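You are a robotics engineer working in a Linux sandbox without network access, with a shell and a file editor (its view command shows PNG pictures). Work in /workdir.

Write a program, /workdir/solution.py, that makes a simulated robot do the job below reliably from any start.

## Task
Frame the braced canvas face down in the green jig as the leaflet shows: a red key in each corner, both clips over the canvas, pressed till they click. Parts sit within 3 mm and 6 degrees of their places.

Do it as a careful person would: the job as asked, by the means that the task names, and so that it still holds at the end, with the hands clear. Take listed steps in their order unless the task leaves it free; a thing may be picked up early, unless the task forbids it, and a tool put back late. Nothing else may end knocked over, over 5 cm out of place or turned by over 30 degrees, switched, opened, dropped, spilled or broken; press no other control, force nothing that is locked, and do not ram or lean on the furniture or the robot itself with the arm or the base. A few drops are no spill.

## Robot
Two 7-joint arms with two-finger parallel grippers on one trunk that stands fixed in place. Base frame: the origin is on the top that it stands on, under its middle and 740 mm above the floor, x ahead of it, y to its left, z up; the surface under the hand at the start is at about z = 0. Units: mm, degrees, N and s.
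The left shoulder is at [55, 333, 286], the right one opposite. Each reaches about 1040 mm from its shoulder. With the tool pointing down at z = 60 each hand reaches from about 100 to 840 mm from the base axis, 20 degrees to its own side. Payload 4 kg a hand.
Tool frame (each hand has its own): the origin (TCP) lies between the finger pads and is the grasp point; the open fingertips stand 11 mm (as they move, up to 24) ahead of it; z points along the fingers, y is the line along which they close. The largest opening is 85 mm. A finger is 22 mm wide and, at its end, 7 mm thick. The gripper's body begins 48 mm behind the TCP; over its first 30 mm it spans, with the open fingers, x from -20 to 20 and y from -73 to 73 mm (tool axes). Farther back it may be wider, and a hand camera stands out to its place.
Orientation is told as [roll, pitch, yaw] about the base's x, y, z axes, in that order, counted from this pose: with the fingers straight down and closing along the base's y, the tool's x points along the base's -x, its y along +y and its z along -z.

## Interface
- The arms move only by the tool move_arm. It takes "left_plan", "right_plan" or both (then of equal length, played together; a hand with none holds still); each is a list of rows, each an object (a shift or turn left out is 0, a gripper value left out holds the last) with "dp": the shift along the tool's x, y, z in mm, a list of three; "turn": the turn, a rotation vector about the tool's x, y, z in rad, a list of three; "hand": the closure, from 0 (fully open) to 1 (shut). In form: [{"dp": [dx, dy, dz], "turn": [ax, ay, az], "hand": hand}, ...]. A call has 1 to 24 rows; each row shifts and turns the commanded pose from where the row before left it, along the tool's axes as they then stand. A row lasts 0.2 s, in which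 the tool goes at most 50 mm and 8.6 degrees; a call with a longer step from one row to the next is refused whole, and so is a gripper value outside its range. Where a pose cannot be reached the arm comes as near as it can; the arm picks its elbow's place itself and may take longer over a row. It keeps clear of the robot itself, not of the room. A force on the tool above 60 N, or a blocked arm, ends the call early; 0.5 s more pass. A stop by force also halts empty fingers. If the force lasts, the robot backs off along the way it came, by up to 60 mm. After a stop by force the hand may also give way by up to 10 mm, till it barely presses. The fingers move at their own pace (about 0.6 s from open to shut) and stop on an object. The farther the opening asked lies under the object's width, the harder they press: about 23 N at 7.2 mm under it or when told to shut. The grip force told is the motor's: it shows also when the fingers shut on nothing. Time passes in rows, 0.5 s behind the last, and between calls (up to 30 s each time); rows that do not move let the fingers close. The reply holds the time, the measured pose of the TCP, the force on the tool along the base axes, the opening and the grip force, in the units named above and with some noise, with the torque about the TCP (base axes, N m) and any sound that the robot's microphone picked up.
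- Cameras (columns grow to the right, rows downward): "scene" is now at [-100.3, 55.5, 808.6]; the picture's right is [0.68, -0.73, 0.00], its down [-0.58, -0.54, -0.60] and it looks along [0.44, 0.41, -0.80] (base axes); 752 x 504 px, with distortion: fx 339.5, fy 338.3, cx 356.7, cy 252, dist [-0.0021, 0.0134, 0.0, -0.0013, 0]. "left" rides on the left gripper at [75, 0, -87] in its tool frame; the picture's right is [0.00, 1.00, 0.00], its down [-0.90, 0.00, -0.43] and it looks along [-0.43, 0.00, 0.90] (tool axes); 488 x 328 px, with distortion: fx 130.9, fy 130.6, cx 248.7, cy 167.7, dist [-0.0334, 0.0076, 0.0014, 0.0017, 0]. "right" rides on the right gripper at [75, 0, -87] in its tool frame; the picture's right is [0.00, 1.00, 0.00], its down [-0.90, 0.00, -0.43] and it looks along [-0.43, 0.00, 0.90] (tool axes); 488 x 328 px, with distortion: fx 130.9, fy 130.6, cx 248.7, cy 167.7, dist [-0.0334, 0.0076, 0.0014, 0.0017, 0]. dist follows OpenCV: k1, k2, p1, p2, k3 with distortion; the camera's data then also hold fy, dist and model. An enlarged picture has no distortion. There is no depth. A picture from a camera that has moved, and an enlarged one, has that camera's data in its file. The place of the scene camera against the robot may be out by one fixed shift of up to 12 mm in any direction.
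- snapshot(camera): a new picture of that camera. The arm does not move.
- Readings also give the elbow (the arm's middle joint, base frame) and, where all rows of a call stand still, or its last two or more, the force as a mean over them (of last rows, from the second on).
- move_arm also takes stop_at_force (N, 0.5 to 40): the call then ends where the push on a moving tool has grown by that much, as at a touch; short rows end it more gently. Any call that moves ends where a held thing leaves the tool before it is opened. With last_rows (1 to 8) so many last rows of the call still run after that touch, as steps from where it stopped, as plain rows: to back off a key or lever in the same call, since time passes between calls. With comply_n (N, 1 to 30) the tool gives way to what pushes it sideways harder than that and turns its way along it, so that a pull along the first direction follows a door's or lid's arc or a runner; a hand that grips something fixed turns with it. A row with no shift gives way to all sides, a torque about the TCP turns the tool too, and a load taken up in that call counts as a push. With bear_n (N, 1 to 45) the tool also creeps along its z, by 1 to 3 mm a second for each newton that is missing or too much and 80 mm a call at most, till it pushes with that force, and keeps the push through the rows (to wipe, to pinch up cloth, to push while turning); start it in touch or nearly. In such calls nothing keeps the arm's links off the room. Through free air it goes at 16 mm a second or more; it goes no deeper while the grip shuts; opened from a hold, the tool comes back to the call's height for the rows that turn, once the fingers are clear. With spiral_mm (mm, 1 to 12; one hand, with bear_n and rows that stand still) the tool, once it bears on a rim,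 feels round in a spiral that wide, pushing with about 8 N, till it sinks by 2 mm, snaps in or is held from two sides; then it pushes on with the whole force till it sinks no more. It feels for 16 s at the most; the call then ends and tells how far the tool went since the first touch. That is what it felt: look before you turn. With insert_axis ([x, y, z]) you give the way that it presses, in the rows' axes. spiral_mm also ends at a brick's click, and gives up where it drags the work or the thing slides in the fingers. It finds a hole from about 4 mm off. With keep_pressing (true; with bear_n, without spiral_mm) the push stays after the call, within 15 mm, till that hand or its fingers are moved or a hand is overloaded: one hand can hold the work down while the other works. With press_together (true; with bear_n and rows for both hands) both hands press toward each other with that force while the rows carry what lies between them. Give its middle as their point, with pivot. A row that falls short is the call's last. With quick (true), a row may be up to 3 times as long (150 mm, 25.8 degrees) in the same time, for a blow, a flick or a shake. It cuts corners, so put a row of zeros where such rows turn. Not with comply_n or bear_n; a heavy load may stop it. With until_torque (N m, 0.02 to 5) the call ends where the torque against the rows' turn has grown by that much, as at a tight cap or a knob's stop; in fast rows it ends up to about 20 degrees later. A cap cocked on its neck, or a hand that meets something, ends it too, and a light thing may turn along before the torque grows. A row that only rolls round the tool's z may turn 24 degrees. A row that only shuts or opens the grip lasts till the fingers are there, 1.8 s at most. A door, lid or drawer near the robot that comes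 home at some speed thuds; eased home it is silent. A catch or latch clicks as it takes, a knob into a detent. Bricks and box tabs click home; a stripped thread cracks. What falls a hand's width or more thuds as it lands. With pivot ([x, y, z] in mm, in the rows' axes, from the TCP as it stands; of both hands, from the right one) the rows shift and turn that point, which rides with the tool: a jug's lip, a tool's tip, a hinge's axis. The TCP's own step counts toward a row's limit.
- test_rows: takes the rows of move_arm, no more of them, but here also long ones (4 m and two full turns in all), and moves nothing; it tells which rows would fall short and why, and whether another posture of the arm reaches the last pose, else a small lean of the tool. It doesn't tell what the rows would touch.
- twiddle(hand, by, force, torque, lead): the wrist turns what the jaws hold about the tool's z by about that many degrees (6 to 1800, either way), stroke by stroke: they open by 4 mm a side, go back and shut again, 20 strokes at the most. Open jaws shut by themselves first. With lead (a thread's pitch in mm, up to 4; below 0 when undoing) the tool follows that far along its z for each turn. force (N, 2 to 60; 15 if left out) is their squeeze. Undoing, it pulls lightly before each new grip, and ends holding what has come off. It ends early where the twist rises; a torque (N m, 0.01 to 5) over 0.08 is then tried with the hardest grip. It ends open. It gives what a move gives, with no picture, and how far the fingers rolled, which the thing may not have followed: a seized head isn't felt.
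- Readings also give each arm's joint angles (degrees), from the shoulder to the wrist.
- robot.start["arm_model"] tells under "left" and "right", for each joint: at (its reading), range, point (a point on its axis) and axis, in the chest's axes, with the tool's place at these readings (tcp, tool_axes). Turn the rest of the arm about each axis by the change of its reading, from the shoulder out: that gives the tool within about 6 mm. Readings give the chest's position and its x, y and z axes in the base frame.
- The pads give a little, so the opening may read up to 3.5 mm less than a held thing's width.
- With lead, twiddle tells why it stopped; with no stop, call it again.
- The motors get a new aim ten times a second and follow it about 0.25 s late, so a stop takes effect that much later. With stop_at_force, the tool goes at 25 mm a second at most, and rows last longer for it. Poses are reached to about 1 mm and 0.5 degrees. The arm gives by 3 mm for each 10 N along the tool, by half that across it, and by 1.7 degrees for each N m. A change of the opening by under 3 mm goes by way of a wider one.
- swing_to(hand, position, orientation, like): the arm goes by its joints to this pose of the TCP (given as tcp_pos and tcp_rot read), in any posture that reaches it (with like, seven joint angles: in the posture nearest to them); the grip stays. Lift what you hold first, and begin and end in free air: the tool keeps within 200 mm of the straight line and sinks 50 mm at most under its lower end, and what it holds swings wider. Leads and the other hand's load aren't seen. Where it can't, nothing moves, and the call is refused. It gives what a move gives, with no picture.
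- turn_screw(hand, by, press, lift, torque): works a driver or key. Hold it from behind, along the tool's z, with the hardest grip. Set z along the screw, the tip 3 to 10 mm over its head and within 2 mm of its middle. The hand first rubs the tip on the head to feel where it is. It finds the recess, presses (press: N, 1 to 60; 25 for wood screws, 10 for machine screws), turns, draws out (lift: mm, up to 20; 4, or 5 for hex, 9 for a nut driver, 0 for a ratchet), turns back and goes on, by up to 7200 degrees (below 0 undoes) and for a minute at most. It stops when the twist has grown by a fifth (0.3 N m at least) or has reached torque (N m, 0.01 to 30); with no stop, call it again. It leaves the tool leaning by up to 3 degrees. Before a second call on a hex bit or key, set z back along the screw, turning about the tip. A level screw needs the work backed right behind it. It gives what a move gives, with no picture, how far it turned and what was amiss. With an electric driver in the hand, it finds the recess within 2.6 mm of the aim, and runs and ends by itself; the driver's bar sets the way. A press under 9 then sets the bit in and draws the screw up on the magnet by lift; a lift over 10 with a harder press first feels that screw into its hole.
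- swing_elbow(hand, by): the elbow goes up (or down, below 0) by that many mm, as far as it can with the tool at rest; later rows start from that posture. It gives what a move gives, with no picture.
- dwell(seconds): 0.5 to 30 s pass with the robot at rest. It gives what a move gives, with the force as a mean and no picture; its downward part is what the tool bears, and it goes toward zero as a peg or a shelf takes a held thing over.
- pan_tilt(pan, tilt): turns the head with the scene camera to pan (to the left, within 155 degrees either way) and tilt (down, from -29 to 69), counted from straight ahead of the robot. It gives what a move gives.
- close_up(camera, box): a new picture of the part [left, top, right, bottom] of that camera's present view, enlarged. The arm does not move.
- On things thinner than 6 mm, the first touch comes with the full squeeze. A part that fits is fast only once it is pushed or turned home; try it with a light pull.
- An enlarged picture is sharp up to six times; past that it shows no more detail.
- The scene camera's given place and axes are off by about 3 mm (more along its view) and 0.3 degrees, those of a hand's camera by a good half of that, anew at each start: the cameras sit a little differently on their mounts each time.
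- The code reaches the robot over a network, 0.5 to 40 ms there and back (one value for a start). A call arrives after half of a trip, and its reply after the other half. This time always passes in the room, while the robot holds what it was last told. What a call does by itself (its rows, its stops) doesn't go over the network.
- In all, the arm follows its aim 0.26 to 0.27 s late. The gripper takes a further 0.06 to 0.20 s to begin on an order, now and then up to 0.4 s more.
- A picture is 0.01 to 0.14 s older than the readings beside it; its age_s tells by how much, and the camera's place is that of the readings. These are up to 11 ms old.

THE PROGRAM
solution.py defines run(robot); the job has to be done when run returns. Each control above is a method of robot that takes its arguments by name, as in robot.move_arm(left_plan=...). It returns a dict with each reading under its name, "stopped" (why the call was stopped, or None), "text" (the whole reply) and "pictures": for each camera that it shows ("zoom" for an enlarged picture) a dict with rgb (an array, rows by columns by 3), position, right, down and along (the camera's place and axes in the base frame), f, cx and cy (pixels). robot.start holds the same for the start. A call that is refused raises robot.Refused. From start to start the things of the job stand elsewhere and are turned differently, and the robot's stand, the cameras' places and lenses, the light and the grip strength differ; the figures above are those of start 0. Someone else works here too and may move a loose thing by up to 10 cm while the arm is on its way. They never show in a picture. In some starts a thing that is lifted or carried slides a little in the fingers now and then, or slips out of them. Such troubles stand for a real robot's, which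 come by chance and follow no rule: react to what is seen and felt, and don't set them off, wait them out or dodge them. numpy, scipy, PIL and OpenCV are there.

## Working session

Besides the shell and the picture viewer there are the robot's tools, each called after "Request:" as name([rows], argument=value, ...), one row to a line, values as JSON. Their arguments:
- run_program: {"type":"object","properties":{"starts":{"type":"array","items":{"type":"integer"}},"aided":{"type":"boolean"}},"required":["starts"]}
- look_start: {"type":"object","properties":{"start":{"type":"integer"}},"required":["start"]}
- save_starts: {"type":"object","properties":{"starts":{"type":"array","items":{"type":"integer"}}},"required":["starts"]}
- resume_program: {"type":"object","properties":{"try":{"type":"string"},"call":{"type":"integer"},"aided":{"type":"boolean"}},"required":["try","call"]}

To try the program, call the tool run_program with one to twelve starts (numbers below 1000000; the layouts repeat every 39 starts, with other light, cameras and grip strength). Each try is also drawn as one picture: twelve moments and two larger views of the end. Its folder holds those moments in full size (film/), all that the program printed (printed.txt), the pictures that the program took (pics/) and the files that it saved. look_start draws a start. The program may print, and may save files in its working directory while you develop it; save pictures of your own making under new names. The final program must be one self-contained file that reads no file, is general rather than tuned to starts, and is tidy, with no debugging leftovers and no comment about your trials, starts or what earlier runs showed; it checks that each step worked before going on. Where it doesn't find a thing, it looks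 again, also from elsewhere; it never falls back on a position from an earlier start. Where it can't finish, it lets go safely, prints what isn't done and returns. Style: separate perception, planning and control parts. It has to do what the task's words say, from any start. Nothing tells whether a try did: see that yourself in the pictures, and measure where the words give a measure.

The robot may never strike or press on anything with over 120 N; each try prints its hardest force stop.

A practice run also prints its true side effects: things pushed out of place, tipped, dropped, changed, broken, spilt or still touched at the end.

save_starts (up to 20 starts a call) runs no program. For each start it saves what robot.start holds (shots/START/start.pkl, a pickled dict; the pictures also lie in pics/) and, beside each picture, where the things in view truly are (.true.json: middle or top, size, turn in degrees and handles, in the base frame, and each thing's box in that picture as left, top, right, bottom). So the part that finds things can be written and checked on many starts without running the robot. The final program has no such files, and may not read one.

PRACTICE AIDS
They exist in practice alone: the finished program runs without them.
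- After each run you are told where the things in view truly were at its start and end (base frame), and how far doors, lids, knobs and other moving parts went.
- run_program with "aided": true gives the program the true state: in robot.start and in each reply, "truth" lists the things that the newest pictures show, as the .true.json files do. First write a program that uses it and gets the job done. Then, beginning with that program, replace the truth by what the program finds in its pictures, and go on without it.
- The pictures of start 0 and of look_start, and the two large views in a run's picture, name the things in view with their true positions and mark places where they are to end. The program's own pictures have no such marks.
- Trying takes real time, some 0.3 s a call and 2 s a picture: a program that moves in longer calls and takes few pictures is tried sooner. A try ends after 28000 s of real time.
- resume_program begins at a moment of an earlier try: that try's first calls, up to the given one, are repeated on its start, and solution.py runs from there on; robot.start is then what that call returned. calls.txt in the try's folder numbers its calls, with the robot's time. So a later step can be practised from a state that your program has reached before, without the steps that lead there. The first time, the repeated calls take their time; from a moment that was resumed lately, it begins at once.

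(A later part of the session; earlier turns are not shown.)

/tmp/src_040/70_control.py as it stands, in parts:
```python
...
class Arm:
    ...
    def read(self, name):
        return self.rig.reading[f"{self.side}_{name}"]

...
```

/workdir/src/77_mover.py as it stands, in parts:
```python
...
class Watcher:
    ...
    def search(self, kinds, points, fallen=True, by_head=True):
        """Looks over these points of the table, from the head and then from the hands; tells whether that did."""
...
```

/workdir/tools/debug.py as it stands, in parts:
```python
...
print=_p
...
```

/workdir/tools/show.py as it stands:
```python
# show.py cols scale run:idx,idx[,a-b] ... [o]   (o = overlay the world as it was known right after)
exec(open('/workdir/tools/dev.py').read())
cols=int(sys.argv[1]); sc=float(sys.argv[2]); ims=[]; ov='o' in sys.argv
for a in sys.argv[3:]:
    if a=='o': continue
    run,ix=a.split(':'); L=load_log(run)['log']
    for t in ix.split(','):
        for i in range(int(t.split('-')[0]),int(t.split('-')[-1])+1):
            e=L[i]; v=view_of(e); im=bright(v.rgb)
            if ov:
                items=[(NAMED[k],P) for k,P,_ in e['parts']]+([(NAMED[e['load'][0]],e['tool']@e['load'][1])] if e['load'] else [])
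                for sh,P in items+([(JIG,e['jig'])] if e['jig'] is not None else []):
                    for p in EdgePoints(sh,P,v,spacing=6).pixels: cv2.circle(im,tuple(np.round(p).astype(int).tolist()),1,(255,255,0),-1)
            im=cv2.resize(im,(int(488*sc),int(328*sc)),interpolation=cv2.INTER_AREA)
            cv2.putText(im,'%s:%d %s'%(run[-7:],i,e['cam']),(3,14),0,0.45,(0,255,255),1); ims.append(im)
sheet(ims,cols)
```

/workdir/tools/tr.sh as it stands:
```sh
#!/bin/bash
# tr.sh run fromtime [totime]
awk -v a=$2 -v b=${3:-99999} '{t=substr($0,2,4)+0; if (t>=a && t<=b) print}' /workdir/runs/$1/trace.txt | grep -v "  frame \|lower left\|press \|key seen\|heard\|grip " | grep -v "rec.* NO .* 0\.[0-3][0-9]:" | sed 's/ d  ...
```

```bash
cd /workdir; cat > /tmp/clips.py <<'E'
import glob,re
rows=[]
for d in sorted(glob.glob('/workdir/runs/03[6-9]_start*')+glob.glob('/workdir/runs/04*_start*')):
    try: lines=open(d+'/trace.txt').read().split('\n')
    except Exception: continue
    plan=ih=low=None
    for l in lines:
        if 'PLAN clip' in l: plan=l
        if 'inhand clip' in l: ih=l
        if 'lower left' in l: low=l
        m=re.search(r'rec clip OK \((\S+) (\S+) 34.0\|(\S+)\) d \((\S+) (\S+) (\S+)\|(\S+)\)',l)
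        if m and ih:
            r=re.search(r'inhand clip (\S+):\S* \((\S+) (\S+) (\S+)\|(\S+) (\S+) (\S+)\) (.*)',ih); p=re.search(r'lean (\S+) gc (\S+)',plan); lo=re.search(r'part-seat \((.*?)\)',low)
            rows.append((abs(float(m.group(7))),d.split('/')[-1],m.group(7),'score',r.group(1),'roll',r.group(7),'lean',p.group(1),'gc',p.group(2),lo.group(1),r.group(8))); ih=None
rows.sort(reverse=True)
print(len(rows))
for r in rows[:22]: print(*r[1:])
import numpy as np
print(np.percentile([r[0] for r in rows],[50,75,90,95]))
for r in rows[60:70]: print(*r[1:])
E
python3 /tmp/clips.py
```

```text
146
043_start338 11.0 score 0.75 roll -0.1 lean 0 gc 0.0 0.2 0.5 0.5|-0.2 -0.1 0.2 [122]
043_start331 4.2 score 0.73 roll 2.5 lean 0 gc 1.0 0.1 0.3 -0.0|0.1 -0.1 0.1 [111]
043_start338 -3.4 score 0.77 roll 0.2 lean 0 gc 0.5 -2.2 0.9 -1.2|1.5 -0.3 0.8 [135]
041_start315 2.7 score 0.77 roll 1.1 lean 0 gc 0.5 -0.1 0.9 0.5|-0.0 0.0 -0.2 [142]
038_start52 2.6 score 0.70 roll 1.1 lean -24 gc 3.0 -2.6 1.3 1.0|-0.6 -0.2 0.0 [114]
042_start325 2.5 score 0.70 roll 1.4 lean -24 gc 3.0 -0.0 0.3 -0.7|0.0 -0.3 -0.3 [106]
042_start327 1.8 score 0.55 roll 2.5 lean 24 gc 3.0 0.1 -0.1 0.1|-0.1 -0.2 0.1 [178]
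039_start283 1.8 score 0.79 roll 0.0 lean 0 gc 0.2 0.7 1.0 0.3|0.1 0.0 0.1 [124]
042_start323 -1.7 score 0.75 roll 0.1 lean -24 gc 2.5 0.4 -0.1 0.4|-0.1 -0.1 -0.2 [114]
038_start41 -1.6 score 0.72 roll 0.6 lean 0 gc 0.5 -0.2 0.3 0.8|-0.1 0.0 0.1 [120]
040_start294 1.5 score 0.75 roll 1.0 lean -12 gc 1.0 0.1 0.1 -0.1|-0.0 0.1 -0.0 [155]
039_start276 1.4 score 0.72 roll 1.1 lean 0 gc 0.0 0.3 0.5 1.0|0.0 0.1 0.1 [138]
040_start292 -1.3 score 0.66 roll -0.7 lean 0 gc 1.0 0.2 0.9 -0.2|-0.1 -0.1 0.0 [138]
040_start291 -1.3 score 0.73 roll 1.3 lean 12 gc 1.5 0.1 -0.1 -0.1|0.0 -0.1 -0.1 [116]
039_start284 -1.3 score 0.72 roll -1.5 lean -24 gc 2.5 0.7 0.2 -0.1|-0.2 -0.2 0.1 [110]
040_start288 1.2 score 0.62 roll 1.5 lean 24 gc 3.0 -0.1 0.5 0.5|0.2 0.0 -0.0 [127]
041_start301 1.1 score 0.73 roll 1.5 lean -12 gc 1.2 -0.6 0.1 0.3|-0.3 0.3 0.0 [102]
037_start67 -1.1 score 0.74 roll -0.5 lean -24 gc 2.8 0.1 -0.2 0.0|0.1 0.0 -0.2 [112]
042_start320 1.0 score 0.77 roll 0.6 lean 0 gc 0.0 -0.2 0.1 0.1|0.3 0.1 0.1 [113]
041_start312 -1.0 score 0.67 roll -0.2 lean 0 gc 0.0 -0.1 0.4 1.0|-0.1 0.0 -0.1 [127]
040_start289 1.0 score 0.74 roll 0.4 lean -12 gc 1.0 -0.2 0.1 -0.1|0.1 0.2 0.0 [101]
038_start62 1.0 score 0.77 roll 0.6 lean 0 gc 0.0 0.2 3.8 0.8|0.1 0.1 -0.1 [103]
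[0.4   0.7   1.25  1.775]
040_start286 0.5 score 0.74 roll -0.2 lean -24 gc 3.0 -0.3 -0.2 -0.1|-0.0 0.0 0.3 [122]
039_start277 0.5 score 0.73 roll -0.8 lean 0 gc 0.0 -0.1 0.8 0.6|-0.0 0.1 0.1 [127]
039_start273 0.5 score 0.76 roll 0.2 lean 0 gc 0.0 0.1 0.4 0.4|0.1 -0.0 -0.2 [134]
037_start67 -0.5 score 0.75 roll -0.6 lean -12 gc 1.2 0.2 -0.3 0.3|-0.0 -0.2 0.2 [108]
043_start340 0.4 score 0.79 roll 1.5 lean -12 gc 1.2 -0.2 -0.0 0.0|-0.0 0.2 -0.1 [107]
042_start327 0.4 score 0.75 roll 1.1 lean 0 gc 0.2 0.0 0.9 0.7|0.1 0.0 0.1 [173]
042_start317 0.4 score 0.80 roll 2.2 lean 0 gc 0.2 -0.2 0.8 0.4|0.1 0.0 -0.2 [141]
041_start316 0.4 score 0.74 roll 0.1 lean 0 gc 0.0 0.4 0.6 0.2|0.1 -0.1 0.0 [123]
041_start313 0.4 score 0.75 roll 2.4 lean -12 gc 1.0 0.3 -0.0 0.4|-0.2 0.1 0.0 [114]
040_start296 -0.4 score 0.77 roll 1.0 lean 0 gc 0.0 0.0 0.3 0.5|0.2 -0.0 0.1 [124]
```

```bash
cd /workdir; grep -v route runs/043_start338/trace.txt | sed -n '/FITTED canvas/,$p' | head -60 | cut -c1-170
```

```text
[ 410|286] FITTED canvas 0 (-0.4 0.0 0.0|179.9) 120
[ 410|286] PLAN clip left (370.0 656.6 0.0|-108.0) -> 1 (374.8 399.9 34.0|90.0) lean 0 gc 0.0 open 34 cost 1.4 0.6s
[ 416|289]   rec clip OK (369.3 656.4 0.0|-108.3) d (0.4 -0.6 0.0|-0.3) 0.79:0.79  [121]
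[ 421|292]   grip 15.9 F 24 err [-0.1  0.1 -0.1]
[ 429|295]   inhand clip 0.75:0.75 (0.9 0.2 -0.7|0.0 -0.1 -0.1) [122]
[ 429|297]   frame (0.2 -0.3 0.0|-0.0) (-0.2 -0.4 0.0|0.0) (0.1 0.5 0.0|-0.0) (0.3 -0.6 0.0|0.0) [123, 124]
[ 435|300]     heard: snap
[ 435|300]   lower left 0.5 part-seat (0.2 0.5 0.5|-0.2 -0.1 0.2) F [0.  0.3 0. ]
[ 438|303]   rec clip OK (374.5 400.4 34.0|101.0) d (0.2 0.2 0.0|11.0) 0.85:0.85  [125]
[ 438|303] Setback: a clip sits too far off its place
[ 438|303] PLAN clip left (374.5 400.4 34.0|101.0) -> 1 (374.6 400.3 34.0|90.0) lean 0 gc 0.5 open 34 cost 1.1 0.7s
[ 442|306]   rec clip OK (374.5 400.4 34.0|100.0) d (-0.0 -0.1 0.0|-1.0) 0.79:0.79 alt 0.48 0.36 0.31 0.29 0.28 0.42 0.32 0.27 [126]
[ 452|309]   grip 15.4 F 24 err [ 0.1  0.1 -0.5]
[ 455|311]     heard: pop
[ 455|312]   inhand clip 0.80:0.80 (0.2 0.2 1.3|0.0 0.0 0.9) [127]
[ 455|313]   frame (0.6 0.1 0.0|0.0) (-0.2 -0.4 0.0|0.0) (-1.6 -0.3 0.0|0.0) (0.3 -0.6 0.0|0.0) [128]
[ 457|314]   poise touched
[ 458|315] Setback: a clip did not go into its place
[ 459|317]   inhand clip 0.81:0.81 (-0.2 -0.1 0.4|-0.0 0.0 -0.1) [129]
[ 459|318]   frame (0.8 -0.1 0.0|0.0) (-0.2 -0.4 0.0|0.0) (-1.5 -0.3 0.0|0.0) (0.3 -0.6 0.0|0.0) [130]
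[ 462|319]   poise touched
[ 463|320] Setback: a clip did not go into its place
[ 466|322]   inhand clip 0.79:0.79 (-0.3 -0.0 0.3|-0.1 0.1 0.0) [131]
[ 473|324]   lower left 2.0 part-seat (0.7 -0.7 2.0|0.2 0.1 -0.3) F [ 0.4 -1.1 -0.2]
[ 476|326] PLAN clip left (253.3 695.5 0.0|127.2) -> 1 (374.4 400.9 34.0|90.0) lean 0 gc 0.5 open 34 cost 1.1 1.0s
[ 480|329]   rec clip OK (253.2 695.6 0.0|124.9) d (0.2 0.0 0.0|-2.3) 0.78:0.78  [132]
[ 485|332]   grip 16.1 F 24 err [-0.  -0.2 -0.4]
[ 490|335]   inhand clip 0.77:0.77 (0.3 0.1 -0.9|-0.1 0.0 1.6) [133]
[ 490|336]   frame (0.8 -0.1 0.0|0.0) (-0.2 -0.4 0.0|0.0) (-1.3 -0.2 0.0|0.0) (0.3 -0.6 0.0|0.0) [134]
[ 493|337]   poise touched
[ 494|338] Setback: a clip did not go into its place
[ 495|340]   inhand clip 0.77:0.77 (0.3 0.4 -0.1|-0.1 -0.1 0.2) [135]
[ 495|341]   frame (0.9 0.0 0.0|0.0) (-0.2 -0.4 0.0|0.0) (-1.7 -0.1 0.0|0.0) (0.3 -0.6 0.0|0.0) [136]
[ 501|345]   lower left 11.7 part-seat (0.4 -0.8 11.7|-0.2 -0.3 -0.1) F [-0.1  0.2  3. ]
[ 514|346] STOPPED move_arm stopped in row 1 (left hand): it sank and bears again, or is held from two sides; the commanded pose is now th [array([374.7, 398.9,  61.1])]
[ 514|346]   spiral time: 514.4 | left_tcp_pos: [374.7, 398.9, 61.1] | left_tcp_rot: [1.2, 0.5, 62.6] | left_contact_force: [-0.6, 1.0, 1.1] | left_mean force: [0.29, -0.
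[ 514|346]     heard: snap
[ 514|346]   lower left -1.2 part-seat (-2.2 0.9 -1.2|1.5 -0.3 0.8) F [-0.6  1.   1.1]
[ 517|349]   rec clip OK (374.4 399.3 34.0|86.6) d (-1.7 -0.2 0.0|-3.4) 0.78:0.78  [137]
[ 517|349] FITTED clip 1 (-0.8 -0.2 0.0|-3.4) 137
[ 517|349] PLAN clip left (399.8 620.1 0.0|135.0) -> 0 (216.9 400.3 34.0|-90.0) lean -12 gc 1.0 open 34 cost 4.6 0.6s
[ 521|352]   rec clip OK (400.0 622.2 0.0|134.6) d (1.4 -1.6 0.0|-0.4) 0.80:0.80  [138]
[ 526|355]   grip 15.4 F 24 err [-0.1  0.5 -0.2]
[ 539|359]   inhand clip 0.78:0.78 (0.6 0.3 -0.3|0.1 -0.1 -0.3) [139]
[ 539|361]   frame (0.9 0.0 0.0|0.0) (-0.4 -1.0 0.0|-0.1) (-1.3 -0.8 0.0|-0.1) (0.6 -0.7 0.0|0.0) [140, 141]
[ 545|364]     heard: snap
[ 545|364]   lower left -0.0 part-seat (-0.1 0.1 -0.0|-0.0 0.1 0.1) F [ 0.5 -0.6  1.4]
[ 548|367]   rec clip OK (216.7 400.7 34.0|-90.7) d (-0.2 0.4 0.0|-0.6) 0.81:0.81  [142]
[ 548|367] FITTED clip 0 (-0.6 -0.6 0.0|-0.7) 142
[ 551|368] see [295.8 400.1   0. ] 3 left 143
[ 551|369]   key seen True [143]
[ 551|369] FITTED key 1 (-0.0 0.5 0.0|0.0) 143
[ 551|370]   key seen False [144]
[ 554|371] see [377.8 293.7  33.5] 1 left 145
[ 554|372]   key seen False [145]
[ 559|373] see [377.8 293.7  33.5] 1 left 146
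[ 559|374]   key seen False [146]
[ 566|378]   key seen False [148]
[ 566|378] Setback: a key is not in its place
[ 570|379] see [295.8 400.1   0. ] 3 left 149
```

```bash
cd /workdir; tools/tr.sh 043_start338 560 700 | grep -v route | cut -c1-150 | head -50; sed -n '295,304p' runs/043_start338/calls.txt; python3 tools/show.py 4 0.8 043_start338:122,125,126,127,143,144,145,146
```

```text
[ 566|378] Setback: a key is not in its place
[ 570|379] see [295.8 400.1   0. ] 3 left 149
[ 570|380] FITTED key 1 (-0.0 0.5 0.0|0.0) 149
[ 576|381] see [213.8 507.3  33.5] 1 left 150
[ 576|382] FITTED key 2 (0.2 -0.5 0.0|-179.9) 150
[ 578|383] see [214.6 293.1  33.5] 1 left 151
[ 578|384] FITTED key 3 (0.3 0.2 0.0|0.0) 151
[ 578|386]   rec canvas OK (294.1 401.7 18.4|90.0) 0.87:0.85 0.84  [152, 153]
[ 578|386] FITTED canvas 0 (-1.6 -1.7 0.0|180.0) 153
[ 582|387] see [364.5 399.9  39. ] 1 left 154
[ 582|388]   rec clip OK (374.3 398.8 34.0|86.6) 0.81:0.81  [154]
[ 582|388] FITTED clip 1 (-1.3 -0.0 0.0|-3.4) 154
[ 582|389]   rec clip OK (216.4 400.8 34.0|-88.7) 0.79:0.79  [155]
[ 582|389] FITTED clip 0 (-0.7 -0.9 0.0|1.3) 155
[ 582|392]   rec key OK (359.9 289.2 34.0|-55.0) 0.72:0.72 alt 0.34 0.31 [158]
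[ 582|392] PLAN key left (359.9 289.2 34.0|-55.0) -> 0 (376.6 293.2 18.5|45.0) lean 0 gc 0.0 open 40 cost 0.9 0.4s
[ 588|395]   rec key OK (360.0 289.3 34.0|-56.4) 0.78:0.78  [159]
[ 599|401]   inhand key 0.89:0.89 (0.4 -0.0 0.0|-0.1 0.2 0.1) [160]
[ 613|413] FITTED key 0 (2.0 0.3 0.0|179.9) 162
[ 616|414] see [295.8 400.1   0. ] 3 left 163
[ 619|418] see [295.8 400.1   0. ] 3 left 166
[ 619|419] FITTED key 1 (-0.0 0.5 0.0|0.0) 166
[ 624|420] see [213.8 507.3  33.5] 1 left 167
[ 624|421] FITTED key 2 (0.2 -0.5 0.0|-179.9) 167
[ 627|422] see [214.6 293.1  33.5] 1 left 168
[ 627|423] FITTED key 3 (0.3 0.2 0.0|0.0) 168
[ 627|427]   rec canvas OK (294.4 401.0 18.7|90.1) 0.91:0.91 0.87 0.88  [169, 170, 171, 172]
[ 627|427] FITTED canvas 0 (-0.9 -1.4 0.0|-179.9) 172
[ 630|428] see [364.3 399.4  39. ] 1 left 173
[ 630|429]   rec clip OK (374.2 398.9 34.0|86.6) 0.83:0.83  [173]
[ 630|429] FITTED clip 1 (-1.2 0.1 0.0|-3.4) 173
[ 630|430]   rec clip OK (216.9 400.8 34.0|-88.7) 0.82:0.82  [174]
[ 630|430] FITTED clip 0 (-0.7 -0.4 0.0|1.3) 174
[ 630|431] FITTED key 0 (2.0 0.3 0.0|179.9) 175
[ 639|432] The frame is finished.
[ 640|434] END verdict worst 2.0 mm 3.0 deg dz 0.5 not there or unseen: []
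[ 640|434] END real 1115 cpu 73 pics 177 fitted 11
295 428.7 s close_up
296 429.1 s close_up
297 429.2 s close_up
298 431.5 s move_arm
299 432.3 s swing_to
300 434.8 s move_arm
301 435.9 s move_arm
302 437.5 s move_arm
303 437.5 s close_up
304 441.6 s swing_to
```

View /workdir/view/a.png

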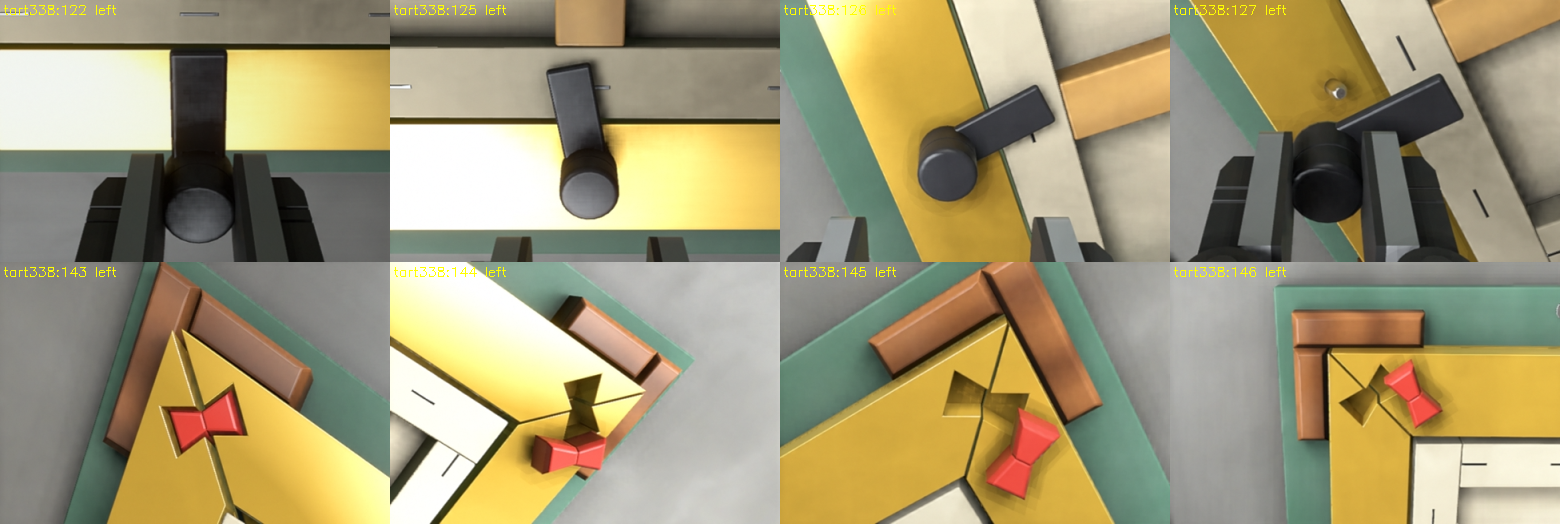

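```bash
cd /workdir; cat > solution.py <<'E'
import numpy as np, re
def run(robot):
    def show(tag, r):
        z = robot.close_up(camera="left", box=[144, 100, 344, 300])
        t = [(x["name"][:12], np.round(x["centre"], 1).tolist(), x["yaw"]) for x in z.get("truth", []) if "clip" in x["name"] or "long" in x["name"]]
        print(tag, r["left_tcp_pos"], r["left_tcp_rot"], "w", r["left_grip_width"], "F", r["left_contact_force"], "T", r["left_wrist_torque"], r["stopped"], re.findall(r"heard:.*", r["text"]), t)
    r = robot.dwell(seconds=0.5); show("start", r)
    d = r["left_tcp_pos"][2] - 62.3
    r = robot.move_arm(left_plan=[{"dp": [0, 0, d / 10]}] * 10 + [{}], stop_at_force=6); show("down", r)
    w0 = r["left_grip_width"]
    r = robot.move_arm(left_plan=[{"hand": 1.0}, {}]); show("grip", r)
    for a in (11, 10, -10):
        r = robot.move_arm(left_plan=[{"turn": [0, 0, np.radians(a / 3)]}] * 3 + [{}, {}]); show("turn %d" % a, r)
    for i in range(4):
        r = robot.move_arm(left_plan=[{"hand": 1 - w0 / 85}]); show("open", r)
        r = robot.move_arm(left_plan=[{"hand": 1.0}, {}]); show("grip", r)
        s = [(1.5, 0), (-3, 0), (1.5, 1.5), (0, -3)][i]
        r = robot.move_arm(left_plan=[{"dp": [*s, 0]}, {}]); show("side %s" % (s,), r)
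    r = robot.move_arm(left_plan=[{"hand": 1 - w0 / 85}]); show("open", r)
    r = robot.move_arm(left_plan=[{"dp": [0, 0, -d / 4]}] * 4 + [{}]); show("up", r)
E
```

```text
(no output)
```

Request:
resume_program(try="043_start338", call=303, aided=true)

```text
start 338: the program ran to its end; ended at 463 s after 40 calls; force stops 0; side effects: none; picture: runs/044_start338/film.png
truly, at the start (base frame, mm): long frame moulding middle [207.0, 575.0, 15.0], turned -2.0 degrees; butterfly key middle [448.0, 652.0, 8.0], turned 2.0 degrees; short frame moulding middle [232.0, 218.0, 11.0], turned -178.0 degrees; butterfly key middle [85.0, 633.0, 8.0], turned 61.0 degrees; long frame moulding middle [151.0, 824.0, 15.0], turned -1.0 degrees; butterfly key middle [449.0, 456.0, 8.0], turned 79.0 degrees; short frame moulding middle [167.0, 85.0, 11.0], turned -153.0 degrees; butterfly key middle [74.0, 691.0, 8.0], turned -89.0 degrees; braced canvas middle [458.0, -43.0, 8.0], turned 1.0 degrees; canvas clip middle [244.0, 689.0, 8.0], turned 127.0 degrees; canvas clip middle [381.0, 653.0, 8.0], turned -108.0 degrees; grooved post middle [264.0, -269.0, 79.0], turned 180.0 degrees; square pot rim middle [230.0, -163.0, 9.0], turned -90.0 degrees; grooved post middle [206.0, -269.0, 79.0], turned 180.0 degrees; grooved post middle [264.0, -327.0, 79.0], turned 180.0 degrees; grooved post middle [206.0, -327.0, 79.0], turned 180.0 degrees
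truly, at the end (base frame, mm): long frame moulding middle [217.0, 401.0, 27.0], turned -90.0 degrees; butterfly key middle [213.0, 508.0, 26.0], turned 45.0 degrees; short frame moulding middle [295.0, 504.0, 23.0], turned 180.0 degrees; butterfly key middle [376.0, 507.0, 26.0], turned -49.0 degrees; long frame moulding middle [372.0, 399.0, 27.0], turned 90.0 degrees; butterfly key middle [213.0, 293.0, 26.0], turned -47.0 degrees; short frame moulding middle [294.0, 296.0, 23.0], turned 0.0 degrees; butterfly key middle [376.0, 292.0, 26.0], turned -134.0 degrees; braced canvas middle [294.0, 400.0, 26.0], turned 90.0 degrees; canvas clip middle [244.0, 689.0, 8.0], turned 127.0 degrees; canvas clip middle [361.0, 397.0, 42.0], turned 100.0 degrees; picture frame leaflet middle [576.0, 396.0, 133.0], turned -90.0 degrees
0.03] None [] [('long frame m', [217.0, 401.0, 27.0], -90.0), ('long frame m', [374.0, 401.0, 27.0], 90.0), ('canvas clip', [244.0, 689.0, 8.0], 127.0), ('canvas clip', [363.0, 399.0, 42.0], 100.0)]
open [376.7, 399.6, 62.2] [0.3, 0.2, -11.0] w 23.3 F [1.0, -0.1, -1.5] T [-0.03, 0.02, 0.0] None [] [('long frame m', [217.0, 401.0, 27.0], -90.0), ('long frame m', [374.0, 401.0, 27.0], 90.0), ('canvas clip', [244.0, 689.0, 8.0], 127.0), ('canvas clip', [363.0, 399.0, 42.0], 100.0)]
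grip [376.7, 399.7, 62.3] [0.2, 0.2, -11.0] w 16.1 F [-0.2, 0.3, 0.0] T [-0.02, -0.02, 0.0] None [] [('long frame m', [217.0, 401.0, 27.0], -90.0), ('long frame m', [374.0, 400.0, 27.0], 90.0), ('canvas clip', [244.0, 689.0, 8.0], 127.0), ('canvas clip', [363.0, 398.0, 42.0], 100.0)]
side (1.5, 1.5) [375.8, 400.5, 62.4] [0.1, 0.1, -11.0] w 16.1 F [1.1, -0.2, 0.4] T [0.01, -0.04, -0.04] None [] [('long frame m', [217.0, 401.0, 27.0], -90.0), ('long frame m', [373.0, 401.0, 27.0], 90.0), ('canvas clip', [244.0, 689.0, 8.0], 127.0), ('canvas clip', [362.0, 399.0, 42.0], 100.0)]
open [375.8, 400.5, 62.4] [0.1, 0.1, -11.0] w 23.1 F [0.4, 0.8, -0.1] T [0.01, 0.02, 0.0] None [] [('long frame m', [217.0, 401.0, 27.0], -90.0), ('long frame m', [373.0, 401.0, 27.0], 90.0), ('canvas clip', [244.0, 689.0, 8.0], 127.0), ('canvas clip', [362.0, 399.0, 42.0], 100.0)]
grip [376.2, 400.5, 62.5] [0.0, 0.0, -11.1] w 15.9 F [1.3, -2.5, -0.4] T [0.02, -0.02, -0.05] None [] [('long frame m', [217.0, 401.0, 27.0], -90.0), ('long frame m', [373.0, 401.0, 27.0], 90.0), ('canvas clip', [244.0, 689.0, 8.0], 127.0), ('canvas clip', [362.0, 399.0, 42.0], 100.0)]
side (0, -3) [375.4, 398.8, 62.5] [0.2, 0.1, -11.1] w 15.9 F [-1.1, 2.4, -0.3] T [0.04, 0.01, -0.01] None [] [('long frame m', [217.0, 401.0, 27.0], -90.0), ('long frame m', [372.0, 399.0, 27.0], 90.0), ('canvas clip', [244.0, 689.0, 8.0], 127.0), ('canvas clip', [361.0, 397.0, 42.0], 100.0)]
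open [375.4, 398.6, 62.4] [0.2, 0.1, -11.1] w 23.4 F [0.2, -0.2, -0.5] T [-0.02, 0.0, 0.0] None [] [('long frame m', [217.0, 401.0, 27.0], -90.0), ('long frame m', [372.0, 399.0, 27.0], 90.0), ('canvas clip', [244.0, 689.0, 8.0], 127.0), ('canvas clip', [361.0, 397.0, 42.0], 100.0)]
up [375.0, 398.1, 109.1] [0.2, 0.1, -11.1] w 23.6 F [-0.2, -0.1, 0.1] T [-0.05, -0.01, 0.01] None [] [('long frame m', [217.0, 401.0, 27.0], -90.0), ('long frame m', [372.0, 399.0, 27.0], 90.0), ('canvas clip', [244.0, 689.0, 8.0], 127.0), ('canvas clip', [361.0, 397.0, 42.0], 100.0)]
```

```bash
cd /workdir; sed -e "s/('long frame m', \[217.0, 401.0, 27.0\], -90.0), //; s/('canvas clip', \[244.0, 689.0, 8.0\], 127.0), //" runs/044_start338/printed.txt | cut -c1-220 | head -12; grep -n "snap\|pop" -r runs/044_start338/printed.txt | head -3
```

```text
start [375.1, 400.0, 108.5] [0.1, -0.1, 0.1] w 23.9 F [-0.4, 0.6, 0.6] T [-0.04, -0.02, 0.02] None [] [('long frame m', [374.0, 400.0, 27.0], 90.0), ('canvas clip', [363.0, 398.0, 42.0], 101.0)]
down [375.7, 400.4, 62.7] [0.1, 0.0, 0.1] w 23.6 F [0.1, -0.3, -0.1] T [0.03, 0.02, 0.0] None [] [('long frame m', [374.0, 400.0, 27.0], 90.0), ('canvas clip', [363.0, 398.0, 42.0], 101.0)]
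grip [375.8, 400.5, 62.8] [0.2, -0.1, 0.1] w 15.5 F [-0.4, 0.9, -0.3] T [-0.01, -0.02, 0.03] None [] [('long frame m', [374.0, 401.0, 27.0], 90.0), ('canvas clip', [363.0, 399.0, 42.0], 101.0)]
turn 11 [375.7, 400.2, 62.8] [0.1, 0.0, -11.1] w 16.0 F [-0.8, 0.1, 0.2] T [-0.02, 0.03, 0.07] None [] [('long frame m', [374.0, 401.0, 27.0], 90.0), ('canvas clip', [363.0, 399.0, 42.0], 100.0)]
turn 10 [375.7, 399.8, 62.6] [0.2, 0.1, -21.0] w 15.7 F [1.0, -0.2, 0.3] T [0.01, -0.01, 0.15] None [] [('long frame m', [373.0, 401.0, 27.0], 89.0), ('canvas clip', [362.0, 399.0, 42.0], 100.0)]
turn -10 [375.5, 400.1, 62.6] [0.2, 0.1, -11.3] w 16.0 F [0.4, -0.6, 0.2] T [-0.03, -0.02, -0.1] None [] [('long frame m', [373.0, 401.0, 27.0], 90.0), ('canvas clip', [363.0, 398.0, 42.0], 101.0)]
open [375.5, 400.1, 62.5] [0.2, 0.1, -11.3] w 23.7 F [0.9, 0.9, -0.2] T [0.0, -0.03, 0.01] None [] [('long frame m', [373.0, 401.0, 27.0], 90.0), ('canvas clip', [363.0, 398.0, 42.0], 101.0)]
grip [375.5, 400.1, 62.5] [0.2, 0.1, -11.3] w 16.0 F [-0.5, 1.0, 0.2] T [0.03, 0.01, -0.02] None [] [('long frame m', [373.0, 401.0, 27.0], 90.0), ('canvas clip', [363.0, 398.0, 42.0], 101.0)]
side (1.5, 0) [374.6, 399.7, 62.5] [0.2, 0.0, -11.4] w 16.0 F [1.2, -1.5, 1.0] T [0.01, -0.02, -0.05] None [] [('long frame m', [372.0, 400.0, 27.0], 90.0), ('canvas clip', [361.0, 398.0, 42.0], 101.0)]
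open [374.2, 399.9, 62.4] [0.2, 0.0, -10.9] w 23.5 F [-0.5, -0.1, -0.2] T [-0.01, 0.03, 0.01] None [] [('long frame m', [372.0, 400.0, 27.0], 90.0), ('canvas clip', [362.0, 398.0, 42.0], 101.0)]
grip [374.2, 399.8, 62.4] [0.2, 0.0, -10.9] w 16.2 F [-0.1, -0.2, -0.2] T [-0.02, -0.03, 0.01] None [] [('long frame m', [372.0, 400.0, 27.0], 90.0), ('canvas clip', [362.0, 398.0, 42.0], 101.0)]
side (-3, 0) [376.1, 400.2, 62.3] [0.3, 0.2, -11.0] w 16.2 F [-1.9, 1.8, 0.3] T [0.01, 0.02, -0.03] None [] [('long frame m', [374.0, 401.0, 27.0], 90.0), ('canvas clip', [363.0, 399.0, 42.0], 100.0)]
```

```bash
cd /workdir; ls runs/043_start338/ ; ls runs/043_start338/pics | wc -l; ls runs/043_start338/pics | sed -n '1,12p'; ls runs/043_start338/pics | tail -5; du -sh runs; df -h . | tail -1
```

```text
calls.txt
film
film.png
log.pkl
pics
printed.txt
solution.py
trace.txt
360
000_left.json
000_left.png
000_right.json
000_right.png
000_scene.json
000_scene.png
001_zoom.json
001_zoom.png
002_zoom.json
002_zoom.png
004_zoom.json
004_zoom.png
475_zoom.png
476_zoom.json
476_zoom.png
479_zoom.json
479_zoom.png
9.6G	runs
/dev/vda        252G   12G   70G  14% /
```

```bash
cd /workdir; wc -l src/*.py; cat tools/build.sh; cat src/80_job.py
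```

```text
   294 src/00_head.py
   223 src/10_models.py
   326 src/20_fit.py
    89 src/30_search.py
   171 src/35_world.py
   240 src/40_recognition.py
   142 src/50_kinematics.py
   556 src/60_planning.py
   155 src/70_control.py
   119 src/75_eyes.py
   357 src/77_mover.py
   360 src/80_job.py
  3032 total
#!/bin/bash
# usage: build.sh [final | "python prelude" [hookfile]]
cd /workdir
if [ "$1" = final ]; then cat src/*.py > solution.py; else (cat src/*.py; echo "$1"; cat tools/debug.py; [ -n "$2" ] && cat "$2") > solution.py; fi
python3 -c "import ast;ast.parse(open('solution.py').read())" && python3 -m pyflakes solution.py 2>/dev/null | head


# ======================================================================================
# Control, part 4: taking parts and putting them down
# ======================================================================================

class Hands:
    """What an arm does with a part once it hovers over the part or over where the part is to go."""

    def __init__(self, world):
        self.world = world

    def approach(self, arm, part, tool, beyond=0.0):
        """Comes down to a tool pose at a part; tells whether the fingers met something."""
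        arm.line(shifted(tool, 35 * UP), rest=0)
        touched = arm.line(shifted(tool, -beyond * UP), step=5, touch=6, rest=2)
        part.rough = True
        return touched

    def pick(self, arm, part, grasp, goal):
        if self.approach(arm, part, part.pose @ grasp.tool):
            raise Trouble(f"the fingers came down on something at a {part.kind}")
        width = arm.grip()
        if not -4 < width - grasp.width < 2:
            arm.open_to(grasp.opening)
            raise Trouble(f"the fingers closed to {width:.0f} mm at a {part.kind}")
        self.world.parts.remove(part)
        arm.load = Load(part, grasp, held_pose(part, grasp, arm.pose), goal)
        arm.rise(lift_from(part.pose))

    def drag(self, arm, part, touch, shift):
        """Draws a part over the table under the closed fingertips."""
        if not self.approach(arm, part, part.pose @ touch.tool, beyond=12):
            raise Trouble(f"the fingers found no {part.kind} to draw along")
        arm.line(shifted(arm.aim, shift), step=5, bear_n=4, insert_axis=arm.downward)
        part.pose, arm.aim = shifted(part.pose, shift), arm.pose
        arm.rise(lift_from(part.pose) - 5)

    def poise(self, arm, pose):
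        """Brings the held part exactly to a pose in free air; tells whether the way there was free."""
        if arm.line(arm.tool_for(shifted(pose, 3 * UP)), step=5, touch=8):
            return False
        arm.trim(arm.tool_for(pose))
        return True

    def lower(self, arm, pose, touch, beyond=14.0):
        """Lowers the held part toward a pose and beyond, till it bears; gives how far above the pose it stays."""
        arm.line(arm.tool_for(shifted(pose, -beyond * UP)), step=1.6, touch=touch, rest=2)
        return (arm.pose @ arm.load.in_tool)[2, 3] - pose[2, 3]

    def let_go(self, arm, pose, place=None):
        part = arm.load.part
        if is_on_edge(part, pose):
            arm.trim(arm.pose)
            arm.sweep(sweep_from(pose), arm.opening + 6)
        else:
            arm.open_to(arm.opening + RELEASE_PLAY)
        part.pose, part.place, part.rough = pose, place, place is None
        self.world.parts.append(part)
        arm.load = None

    def set_down(self, arm, pose):
        if not arm.line(arm.tool_for(shifted(pose, 12 * UP)), step=5, touch=5):
            self.lower(arm, pose, 6, pose[2, 3] + 14)
        self.let_go(arm, pose)
        arm.rise(lift_from(pose))

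    def insert(self, arm, seat):
        """Sets the held part into its place; tells whether it went in."""
        ways = {"long moulding": self.insert_long, "short moulding": self.insert_short, "key": self.insert_key,
                "canvas": self.insert_canvas, "clip": self.insert_clip}
        return ways[arm.load.part.kind](arm, seat)

    def insert_long(self, arm, seat):
        seat = seat @ flat(0, -0.3)
        return self.poise(arm, shifted(seat, (BLOCK_HEIGHT + 2) * UP)) and self.lower(arm, seat, 14) < 3

    def insert_short(self, arm, seat):
        """Comes in from outside just over the jig's blocks, so that the mitres find each other."""
        seat = seat @ flat(0, -0.3)
        over = shifted(seat, (BLOCK_HEIGHT + 2.5) * UP)
        outside = over @ flat(0, -5)
        if not self.poise(arm, shifted(outside, 9 * UP)) or self.lower(arm, outside, 6, 0) > 3:
            return False
        arm.trim(arm.tool_for(over))
        return self.lower(arm, seat, 14) < 3

    def insert_key(self, arm, seat):
        """Takes a key into its pockets till the fingertips meet the frame."""
        tips = apply(arm.tool_for(seat), gripper_skin(round(arm.opening)))[:, 2].min()
        end = shifted(seat, (FRAME_TOP - tips) * UP)
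        if not self.poise(arm, shifted(seat, (POCKET_DEPTH + 1.5) * UP)):
            return False
        return self.lower(arm, end, 10, 5) < 1.8 or self.feel_in(arm, end, 10) < 1.8

    def insert_canvas(self, arm, seat):
        depth = MOULDING_HEIGHT - LIP_HEIGHT
        if not self.poise(arm, shifted(seat, (depth + 1.5) * UP)):
            return False
        return self.lower(arm, seat, 7) < 3 or self.feel_in(arm, seat, 8) < 3

    def insert_clip(self, arm, seat):
        arm.heard_click = False
        if not self.poise(arm, shifted(seat, (PIN_HEIGHT + 1.5) * UP)):
            return False
        return self.lower(arm, seat, 12) < 2 or arm.heard_click or self.feel_in(arm, seat, 12) < 2 or arm.heard_click

    def feel_in(self, arm, seat, force):
        """Bears down on the held part and feels round till it sinks; gives how far above its place it stays."""
        arm.spiral(force, 4)
        return (arm.pose @ arm.load.in_tool)[2, 3] - seat[2, 3]

    def press(self, arm, point, force):
        """Presses down on a point with the closed fingertips; gives how far above it they stay."""
        tool = shifted(pads_over(rigid(turn=turn_of(arm.aim)), 0, 0, 0.5), point)
        arm.line(shifted(arm.aim, max(tool[2, 3] + 16 - arm.aim[2, 3], 0) * UP))
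        arm.grip()
        arm.line(shifted(tool, 13 * UP), rest=0)
        arm.line(shifted(tool, -(force / 3 + 2) * UP), step=2.5, touch=force, rest=2)
        return arm.pose[2, 3] - tool[2, 3]

    def press_home(self, arm, part):
        """Presses a key down flush, or a clip till it clicks; gives by how much it still stands proud."""
        top, proud = apply(part.pose, GRIPS[part.shape].top * UP), 0.0
        for force in {"key": (8, 25, 38), "clip": (25, 38)}.get(part.kind, ()):
            if part.kind == "clip" and arm.heard_click:
                return 0.0
            proud = self.press(arm, top, force)
            if proud < PROUD:
                break
        return proud


# ======================================================================================
# The job
# ======================================================================================

PROUD = 2.0         # how far over its place a key or clip may stay
VIEWING_GAP = 30.0  # the opening that lets a hand's camera see between the fingers
WORN = 3            # after so many tries at a part, its looks from the hand above it count for less
MOST_PARTS = 20     # counting those that have to be fitted again
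MOST_STEPS = 50     # for one part
MOST_SETBACKS = 14


class Job:
    def __init__(self, robot):
        self.rig = Rig(robot)
        self.world = World([STAND] + [arm.chain.column() for arm in self.rig.arms])
        self.mover = Mover(self.rig, self.world)
        self.planner = self.mover.planner
        self.watcher = Watcher(self.rig, self.world, self.mover)
        self.hands = Hands(self.world)
        self.lost = None            # a part that is to be sought about where it was last
        self.in_doubt = False       # whether the mouldings may have been pushed about

    def work(self):
        self.watcher.survey_room()
        self.persist(self.take_stock)
        for _ in range(MOST_PARTS):
            self.persist(self.advance)
            if not self.world.next_kind():
                self.persist(self.review)
            if not self.world.next_kind():
                return

    def persist(self, step):
        """Repeats a step till it tells that it is done, making good what goes wrong on the way."""
        setbacks = 0
        for _ in range(MOST_STEPS):
            try:
                self.recover()
                if step():
                    return
            except Trouble as trouble:
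                setbacks += 1
                if setbacks > MOST_SETBACKS or isinstance(trouble, Hopeless):
                    raise
                print(f"Setback: {trouble}")
        raise Trouble("the work makes no headway")

    def recover(self):
        """Takes note of a part that has slipped out, and lifts the hands clear of the things."""
        for arm in self.rig.arms:
            if arm.load and not arm.holds():
                self.lost, arm.load = replace(arm.load.part, pose=arm.pose), None
            if arm.pose[2, 3] < HOVER:
                arm.aim = arm.pose
                arm.rise(HOVER + 25 - arm.pose[2, 3])

    def take_stock(self):
        self.watcher.search(PLACES, self.world.table_points(), fallen=False)
        self.watcher.calibrate_one()
        return True

    def advance(self):
        """Does the next thing toward fitting one more part; tells whether that is done."""
        kind = self.world.next_kind()
        holder = next((arm for arm in self.rig.arms if arm.load), None)
        if holder:
            return self.deliver(holder)
        if self.lost:
            lost, self.lost = self.lost, None
            self.watcher.find_again(lost)
        elif self.in_doubt and not self.world.fitted("key"):
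            self.review()
        elif kind and self.world.loose(kind):
            self.fetch(kind)
        elif kind and not self.watcher.find(kind) and not self.world.loose(kind):
            raise Hopeless(f"a {kind} is nowhere to be seen")
        return kind is None

    def forget(self, part):
        self.world.parts.remove(part)
        self.lost = part

    def choose(self, kind):
        """The next transfer. Parts that have gone astray come first, as they may be in the way."""
        parts, starts = self.world.loose(kind), self.mover.starts()
        for group in [[part] for part in parts if part.astray] + [[part for part in parts if not part.astray]]:
            transfer = group and self.planner.transfer(group, starts)
            if transfer:
                return transfer
        unsure = next((part for part in parts if part.rough), None)
        if unsure is None:
            raise Hopeless(f"no {kind} can be brought to its place")
        if not self.watcher.inspect(unsure):
            self.forget(unsure)
        raise Trouble(f"a {kind} cannot be taken where it seemed to lie")

    def fetch(self, kind):
        """Takes up a part, unless a look from above it calls for a new plan."""
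        transfer = self.choose(kind)
        arm, part, grasp = self.rig.arm(transfer.side), transfer.part, transfer.grasp
        camera, shape, planned = self.watcher.cameras[arm], part.shape, part.pose
        if not camera.calibrated:
            self.watcher.calibrate(arm)
            return
        part.wear += 1
        arm.open_to(min(arm.opening, grasp.opening))
        self.mover.go(arm, transfer.posture)
        arm.open_to(VIEWING_GAP if grasp.opening < VIEWING_GAP and self.planner.is_clear(arm.pose, VIEWING_GAP)
                    else grasp.opening)
        for other in self.world.parts:
            if other is not part and other.rough:
                if finger_room(planned @ grasp.tool, grasp.opening, other.solids()) < 15:
                    self.watcher.measure(camera, other)
        in_sight = camera.has_in_sight(shape, planned)
        if not (in_sight and self.watcher.measure(camera, part)):
            blind = not in_sight or part.wear > WORN        # then a look from elsewhere has to do
            if blind and part.rough and self.watcher.inspect(part):
                return
            if part.rough or not blind:
                self.forget(part)
                raise Trouble(f"a {kind} is not where it was seen")
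        distance, angle = gap_between(planned, part.pose)
        if part.shape is shape and distance < 20 and angle < 12 * DEG:
            if self.planner.fingers_fit(part, part.pose, grasp.tool, grasp.opening):
                self.take(arm, transfer, planned)

    def take(self, arm, transfer, planned):
        part, grasp, goal = transfer.part, transfer.grasp, transfer.goal
        arm.open_to(grasp.opening)
        if grasp.width:
            self.hands.pick(arm, part, grasp, goal)
        else:
            self.hands.drag(arm, part, grasp, (place_of(goal.pose) - place_of(planned)) * (1, 1, 0))

    def deliver(self, arm):
        """Brings the held part to its place or to a free spot; tells whether it is in its place."""
        load, part = arm.load, arm.load.part
        choice = self.planner.delivery(arm.side, load, arm.posture)
        if choice is None:
            raise Hopeless(f"there is nowhere to put the {part.kind}")
        load.goal, posture = choice
        try:
            self.mover.go(arm, posture)
        except NoWay:
            load.goal = None
            raise
        known = self.watcher.measure_load(arm)
        if load.goal.place is None:
            self.hands.set_down(arm, load.goal.pose)
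            if part.pose[2, 3] > 0:     # it was turned up, and has fallen the rest of the way
                self.forget(part)
            return False
        if not known and part.wear <= WORN:     # after some tries, touch has to tell
            load.tries = 0
            raise Trouble(f"the {part.kind} does not sit in the fingers as it should")
        self.fit_in(arm, part, load.goal)
        return True

    def seat_for(self, arm, kind, goal):
        """The place of the held part, after a fresh look at the mouldings that it goes onto."""
        if kind in ("key", "clip"):
            x, y, _ = place_of(PLACES[kind][goal.place])
            self.watcher.measure_frame(arm, [(sx, sy) for sx, sy in QUADRANTS if sx * x >= -1 and sy * y > 0])
        seat = self.world.seat(kind, goal.place)
        return seat @ flat(0, 0, 0, np.pi * round(yaw_of(inverse(seat) @ goal.pose) / np.pi))

    def fit_in(self, arm, part, goal):
        hover, seat = arm.aim, self.seat_for(arm, part.kind, goal)
        arm.load.tries -= 1
        if not self.hands.insert(arm, seat):
            self.in_doubt = True
            arm.rise(hover[2, 3] - arm.aim[2, 3])
            raise Trouble(f"a {part.kind} did not go into its place")
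        self.in_doubt = False
        self.hands.let_go(arm, seat, goal.place)
        proud = self.hands.press_home(arm, part)
        arm.rise(hover[2, 3] - arm.aim[2, 3])
        if proud >= PROUD:
            part.pose, part.place, part.rough = shifted(seat, proud * UP), None, True
            raise Trouble(f"a {part.kind} stands {proud:.0f} mm proud of its place")
        self.check(part)
        if part.kind == "key" and not self.world.open_places("key"):
            self.mover.go_to_see(place_of(self.world.jig), 230)
            for camera in self.watcher.cameras_at_hand():
                self.watcher.measure_frame(camera.arm)

    def check(self, part):
        """Looks at a part that was fitted. If it is not in its place, it counts as lost or loose again."""
        if not self.watcher.inspect(part):
            self.forget(part)
            raise Trouble(f"a {part.kind} is not in its place")
        if not self.world.in_place(part, part.place):
            part.place = None
            raise Trouble(f"a {part.kind} sits too far off its place")

    def review(self):
        """Looks over all that was fitted, but for mouldings that keys hold together."""
        self.mover.go_to_see(place_of(self.world.jig), 280)
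        kinds = ("key", "canvas", "clip") if self.world.fitted("key") else PLACES
        for part in self.world.fitted(*kinds):
            self.check(part)
        self.in_doubt = False
        return True

    def wind_up(self):
        """Puts down what is still held, takes the hands clear, and tells what is not done."""
        for arm in self.rig.arms if self.world.back else ():
            try:
                self.recover()
                if arm.load:
                    arm.load.tries, arm.load.goal = 0, None
                    self.deliver(arm)
                self.mover.rest(arm)
            except Trouble as trouble:
                print(f"The {arm.side} arm stays where it is: {trouble}")
        left = [f"{len(self.world.open_places(kind))} x {kind}" for kind in PLACES if self.world.open_places(kind)]
        print(f"Not fitted: {', '.join(left)}" if left else "The frame is finished.")


def run(robot):
    job = Job(robot)
    try:
        job.work()
    except Trouble as trouble:
        print(f"Giving up: {trouble}")
    job.wind_up()
```

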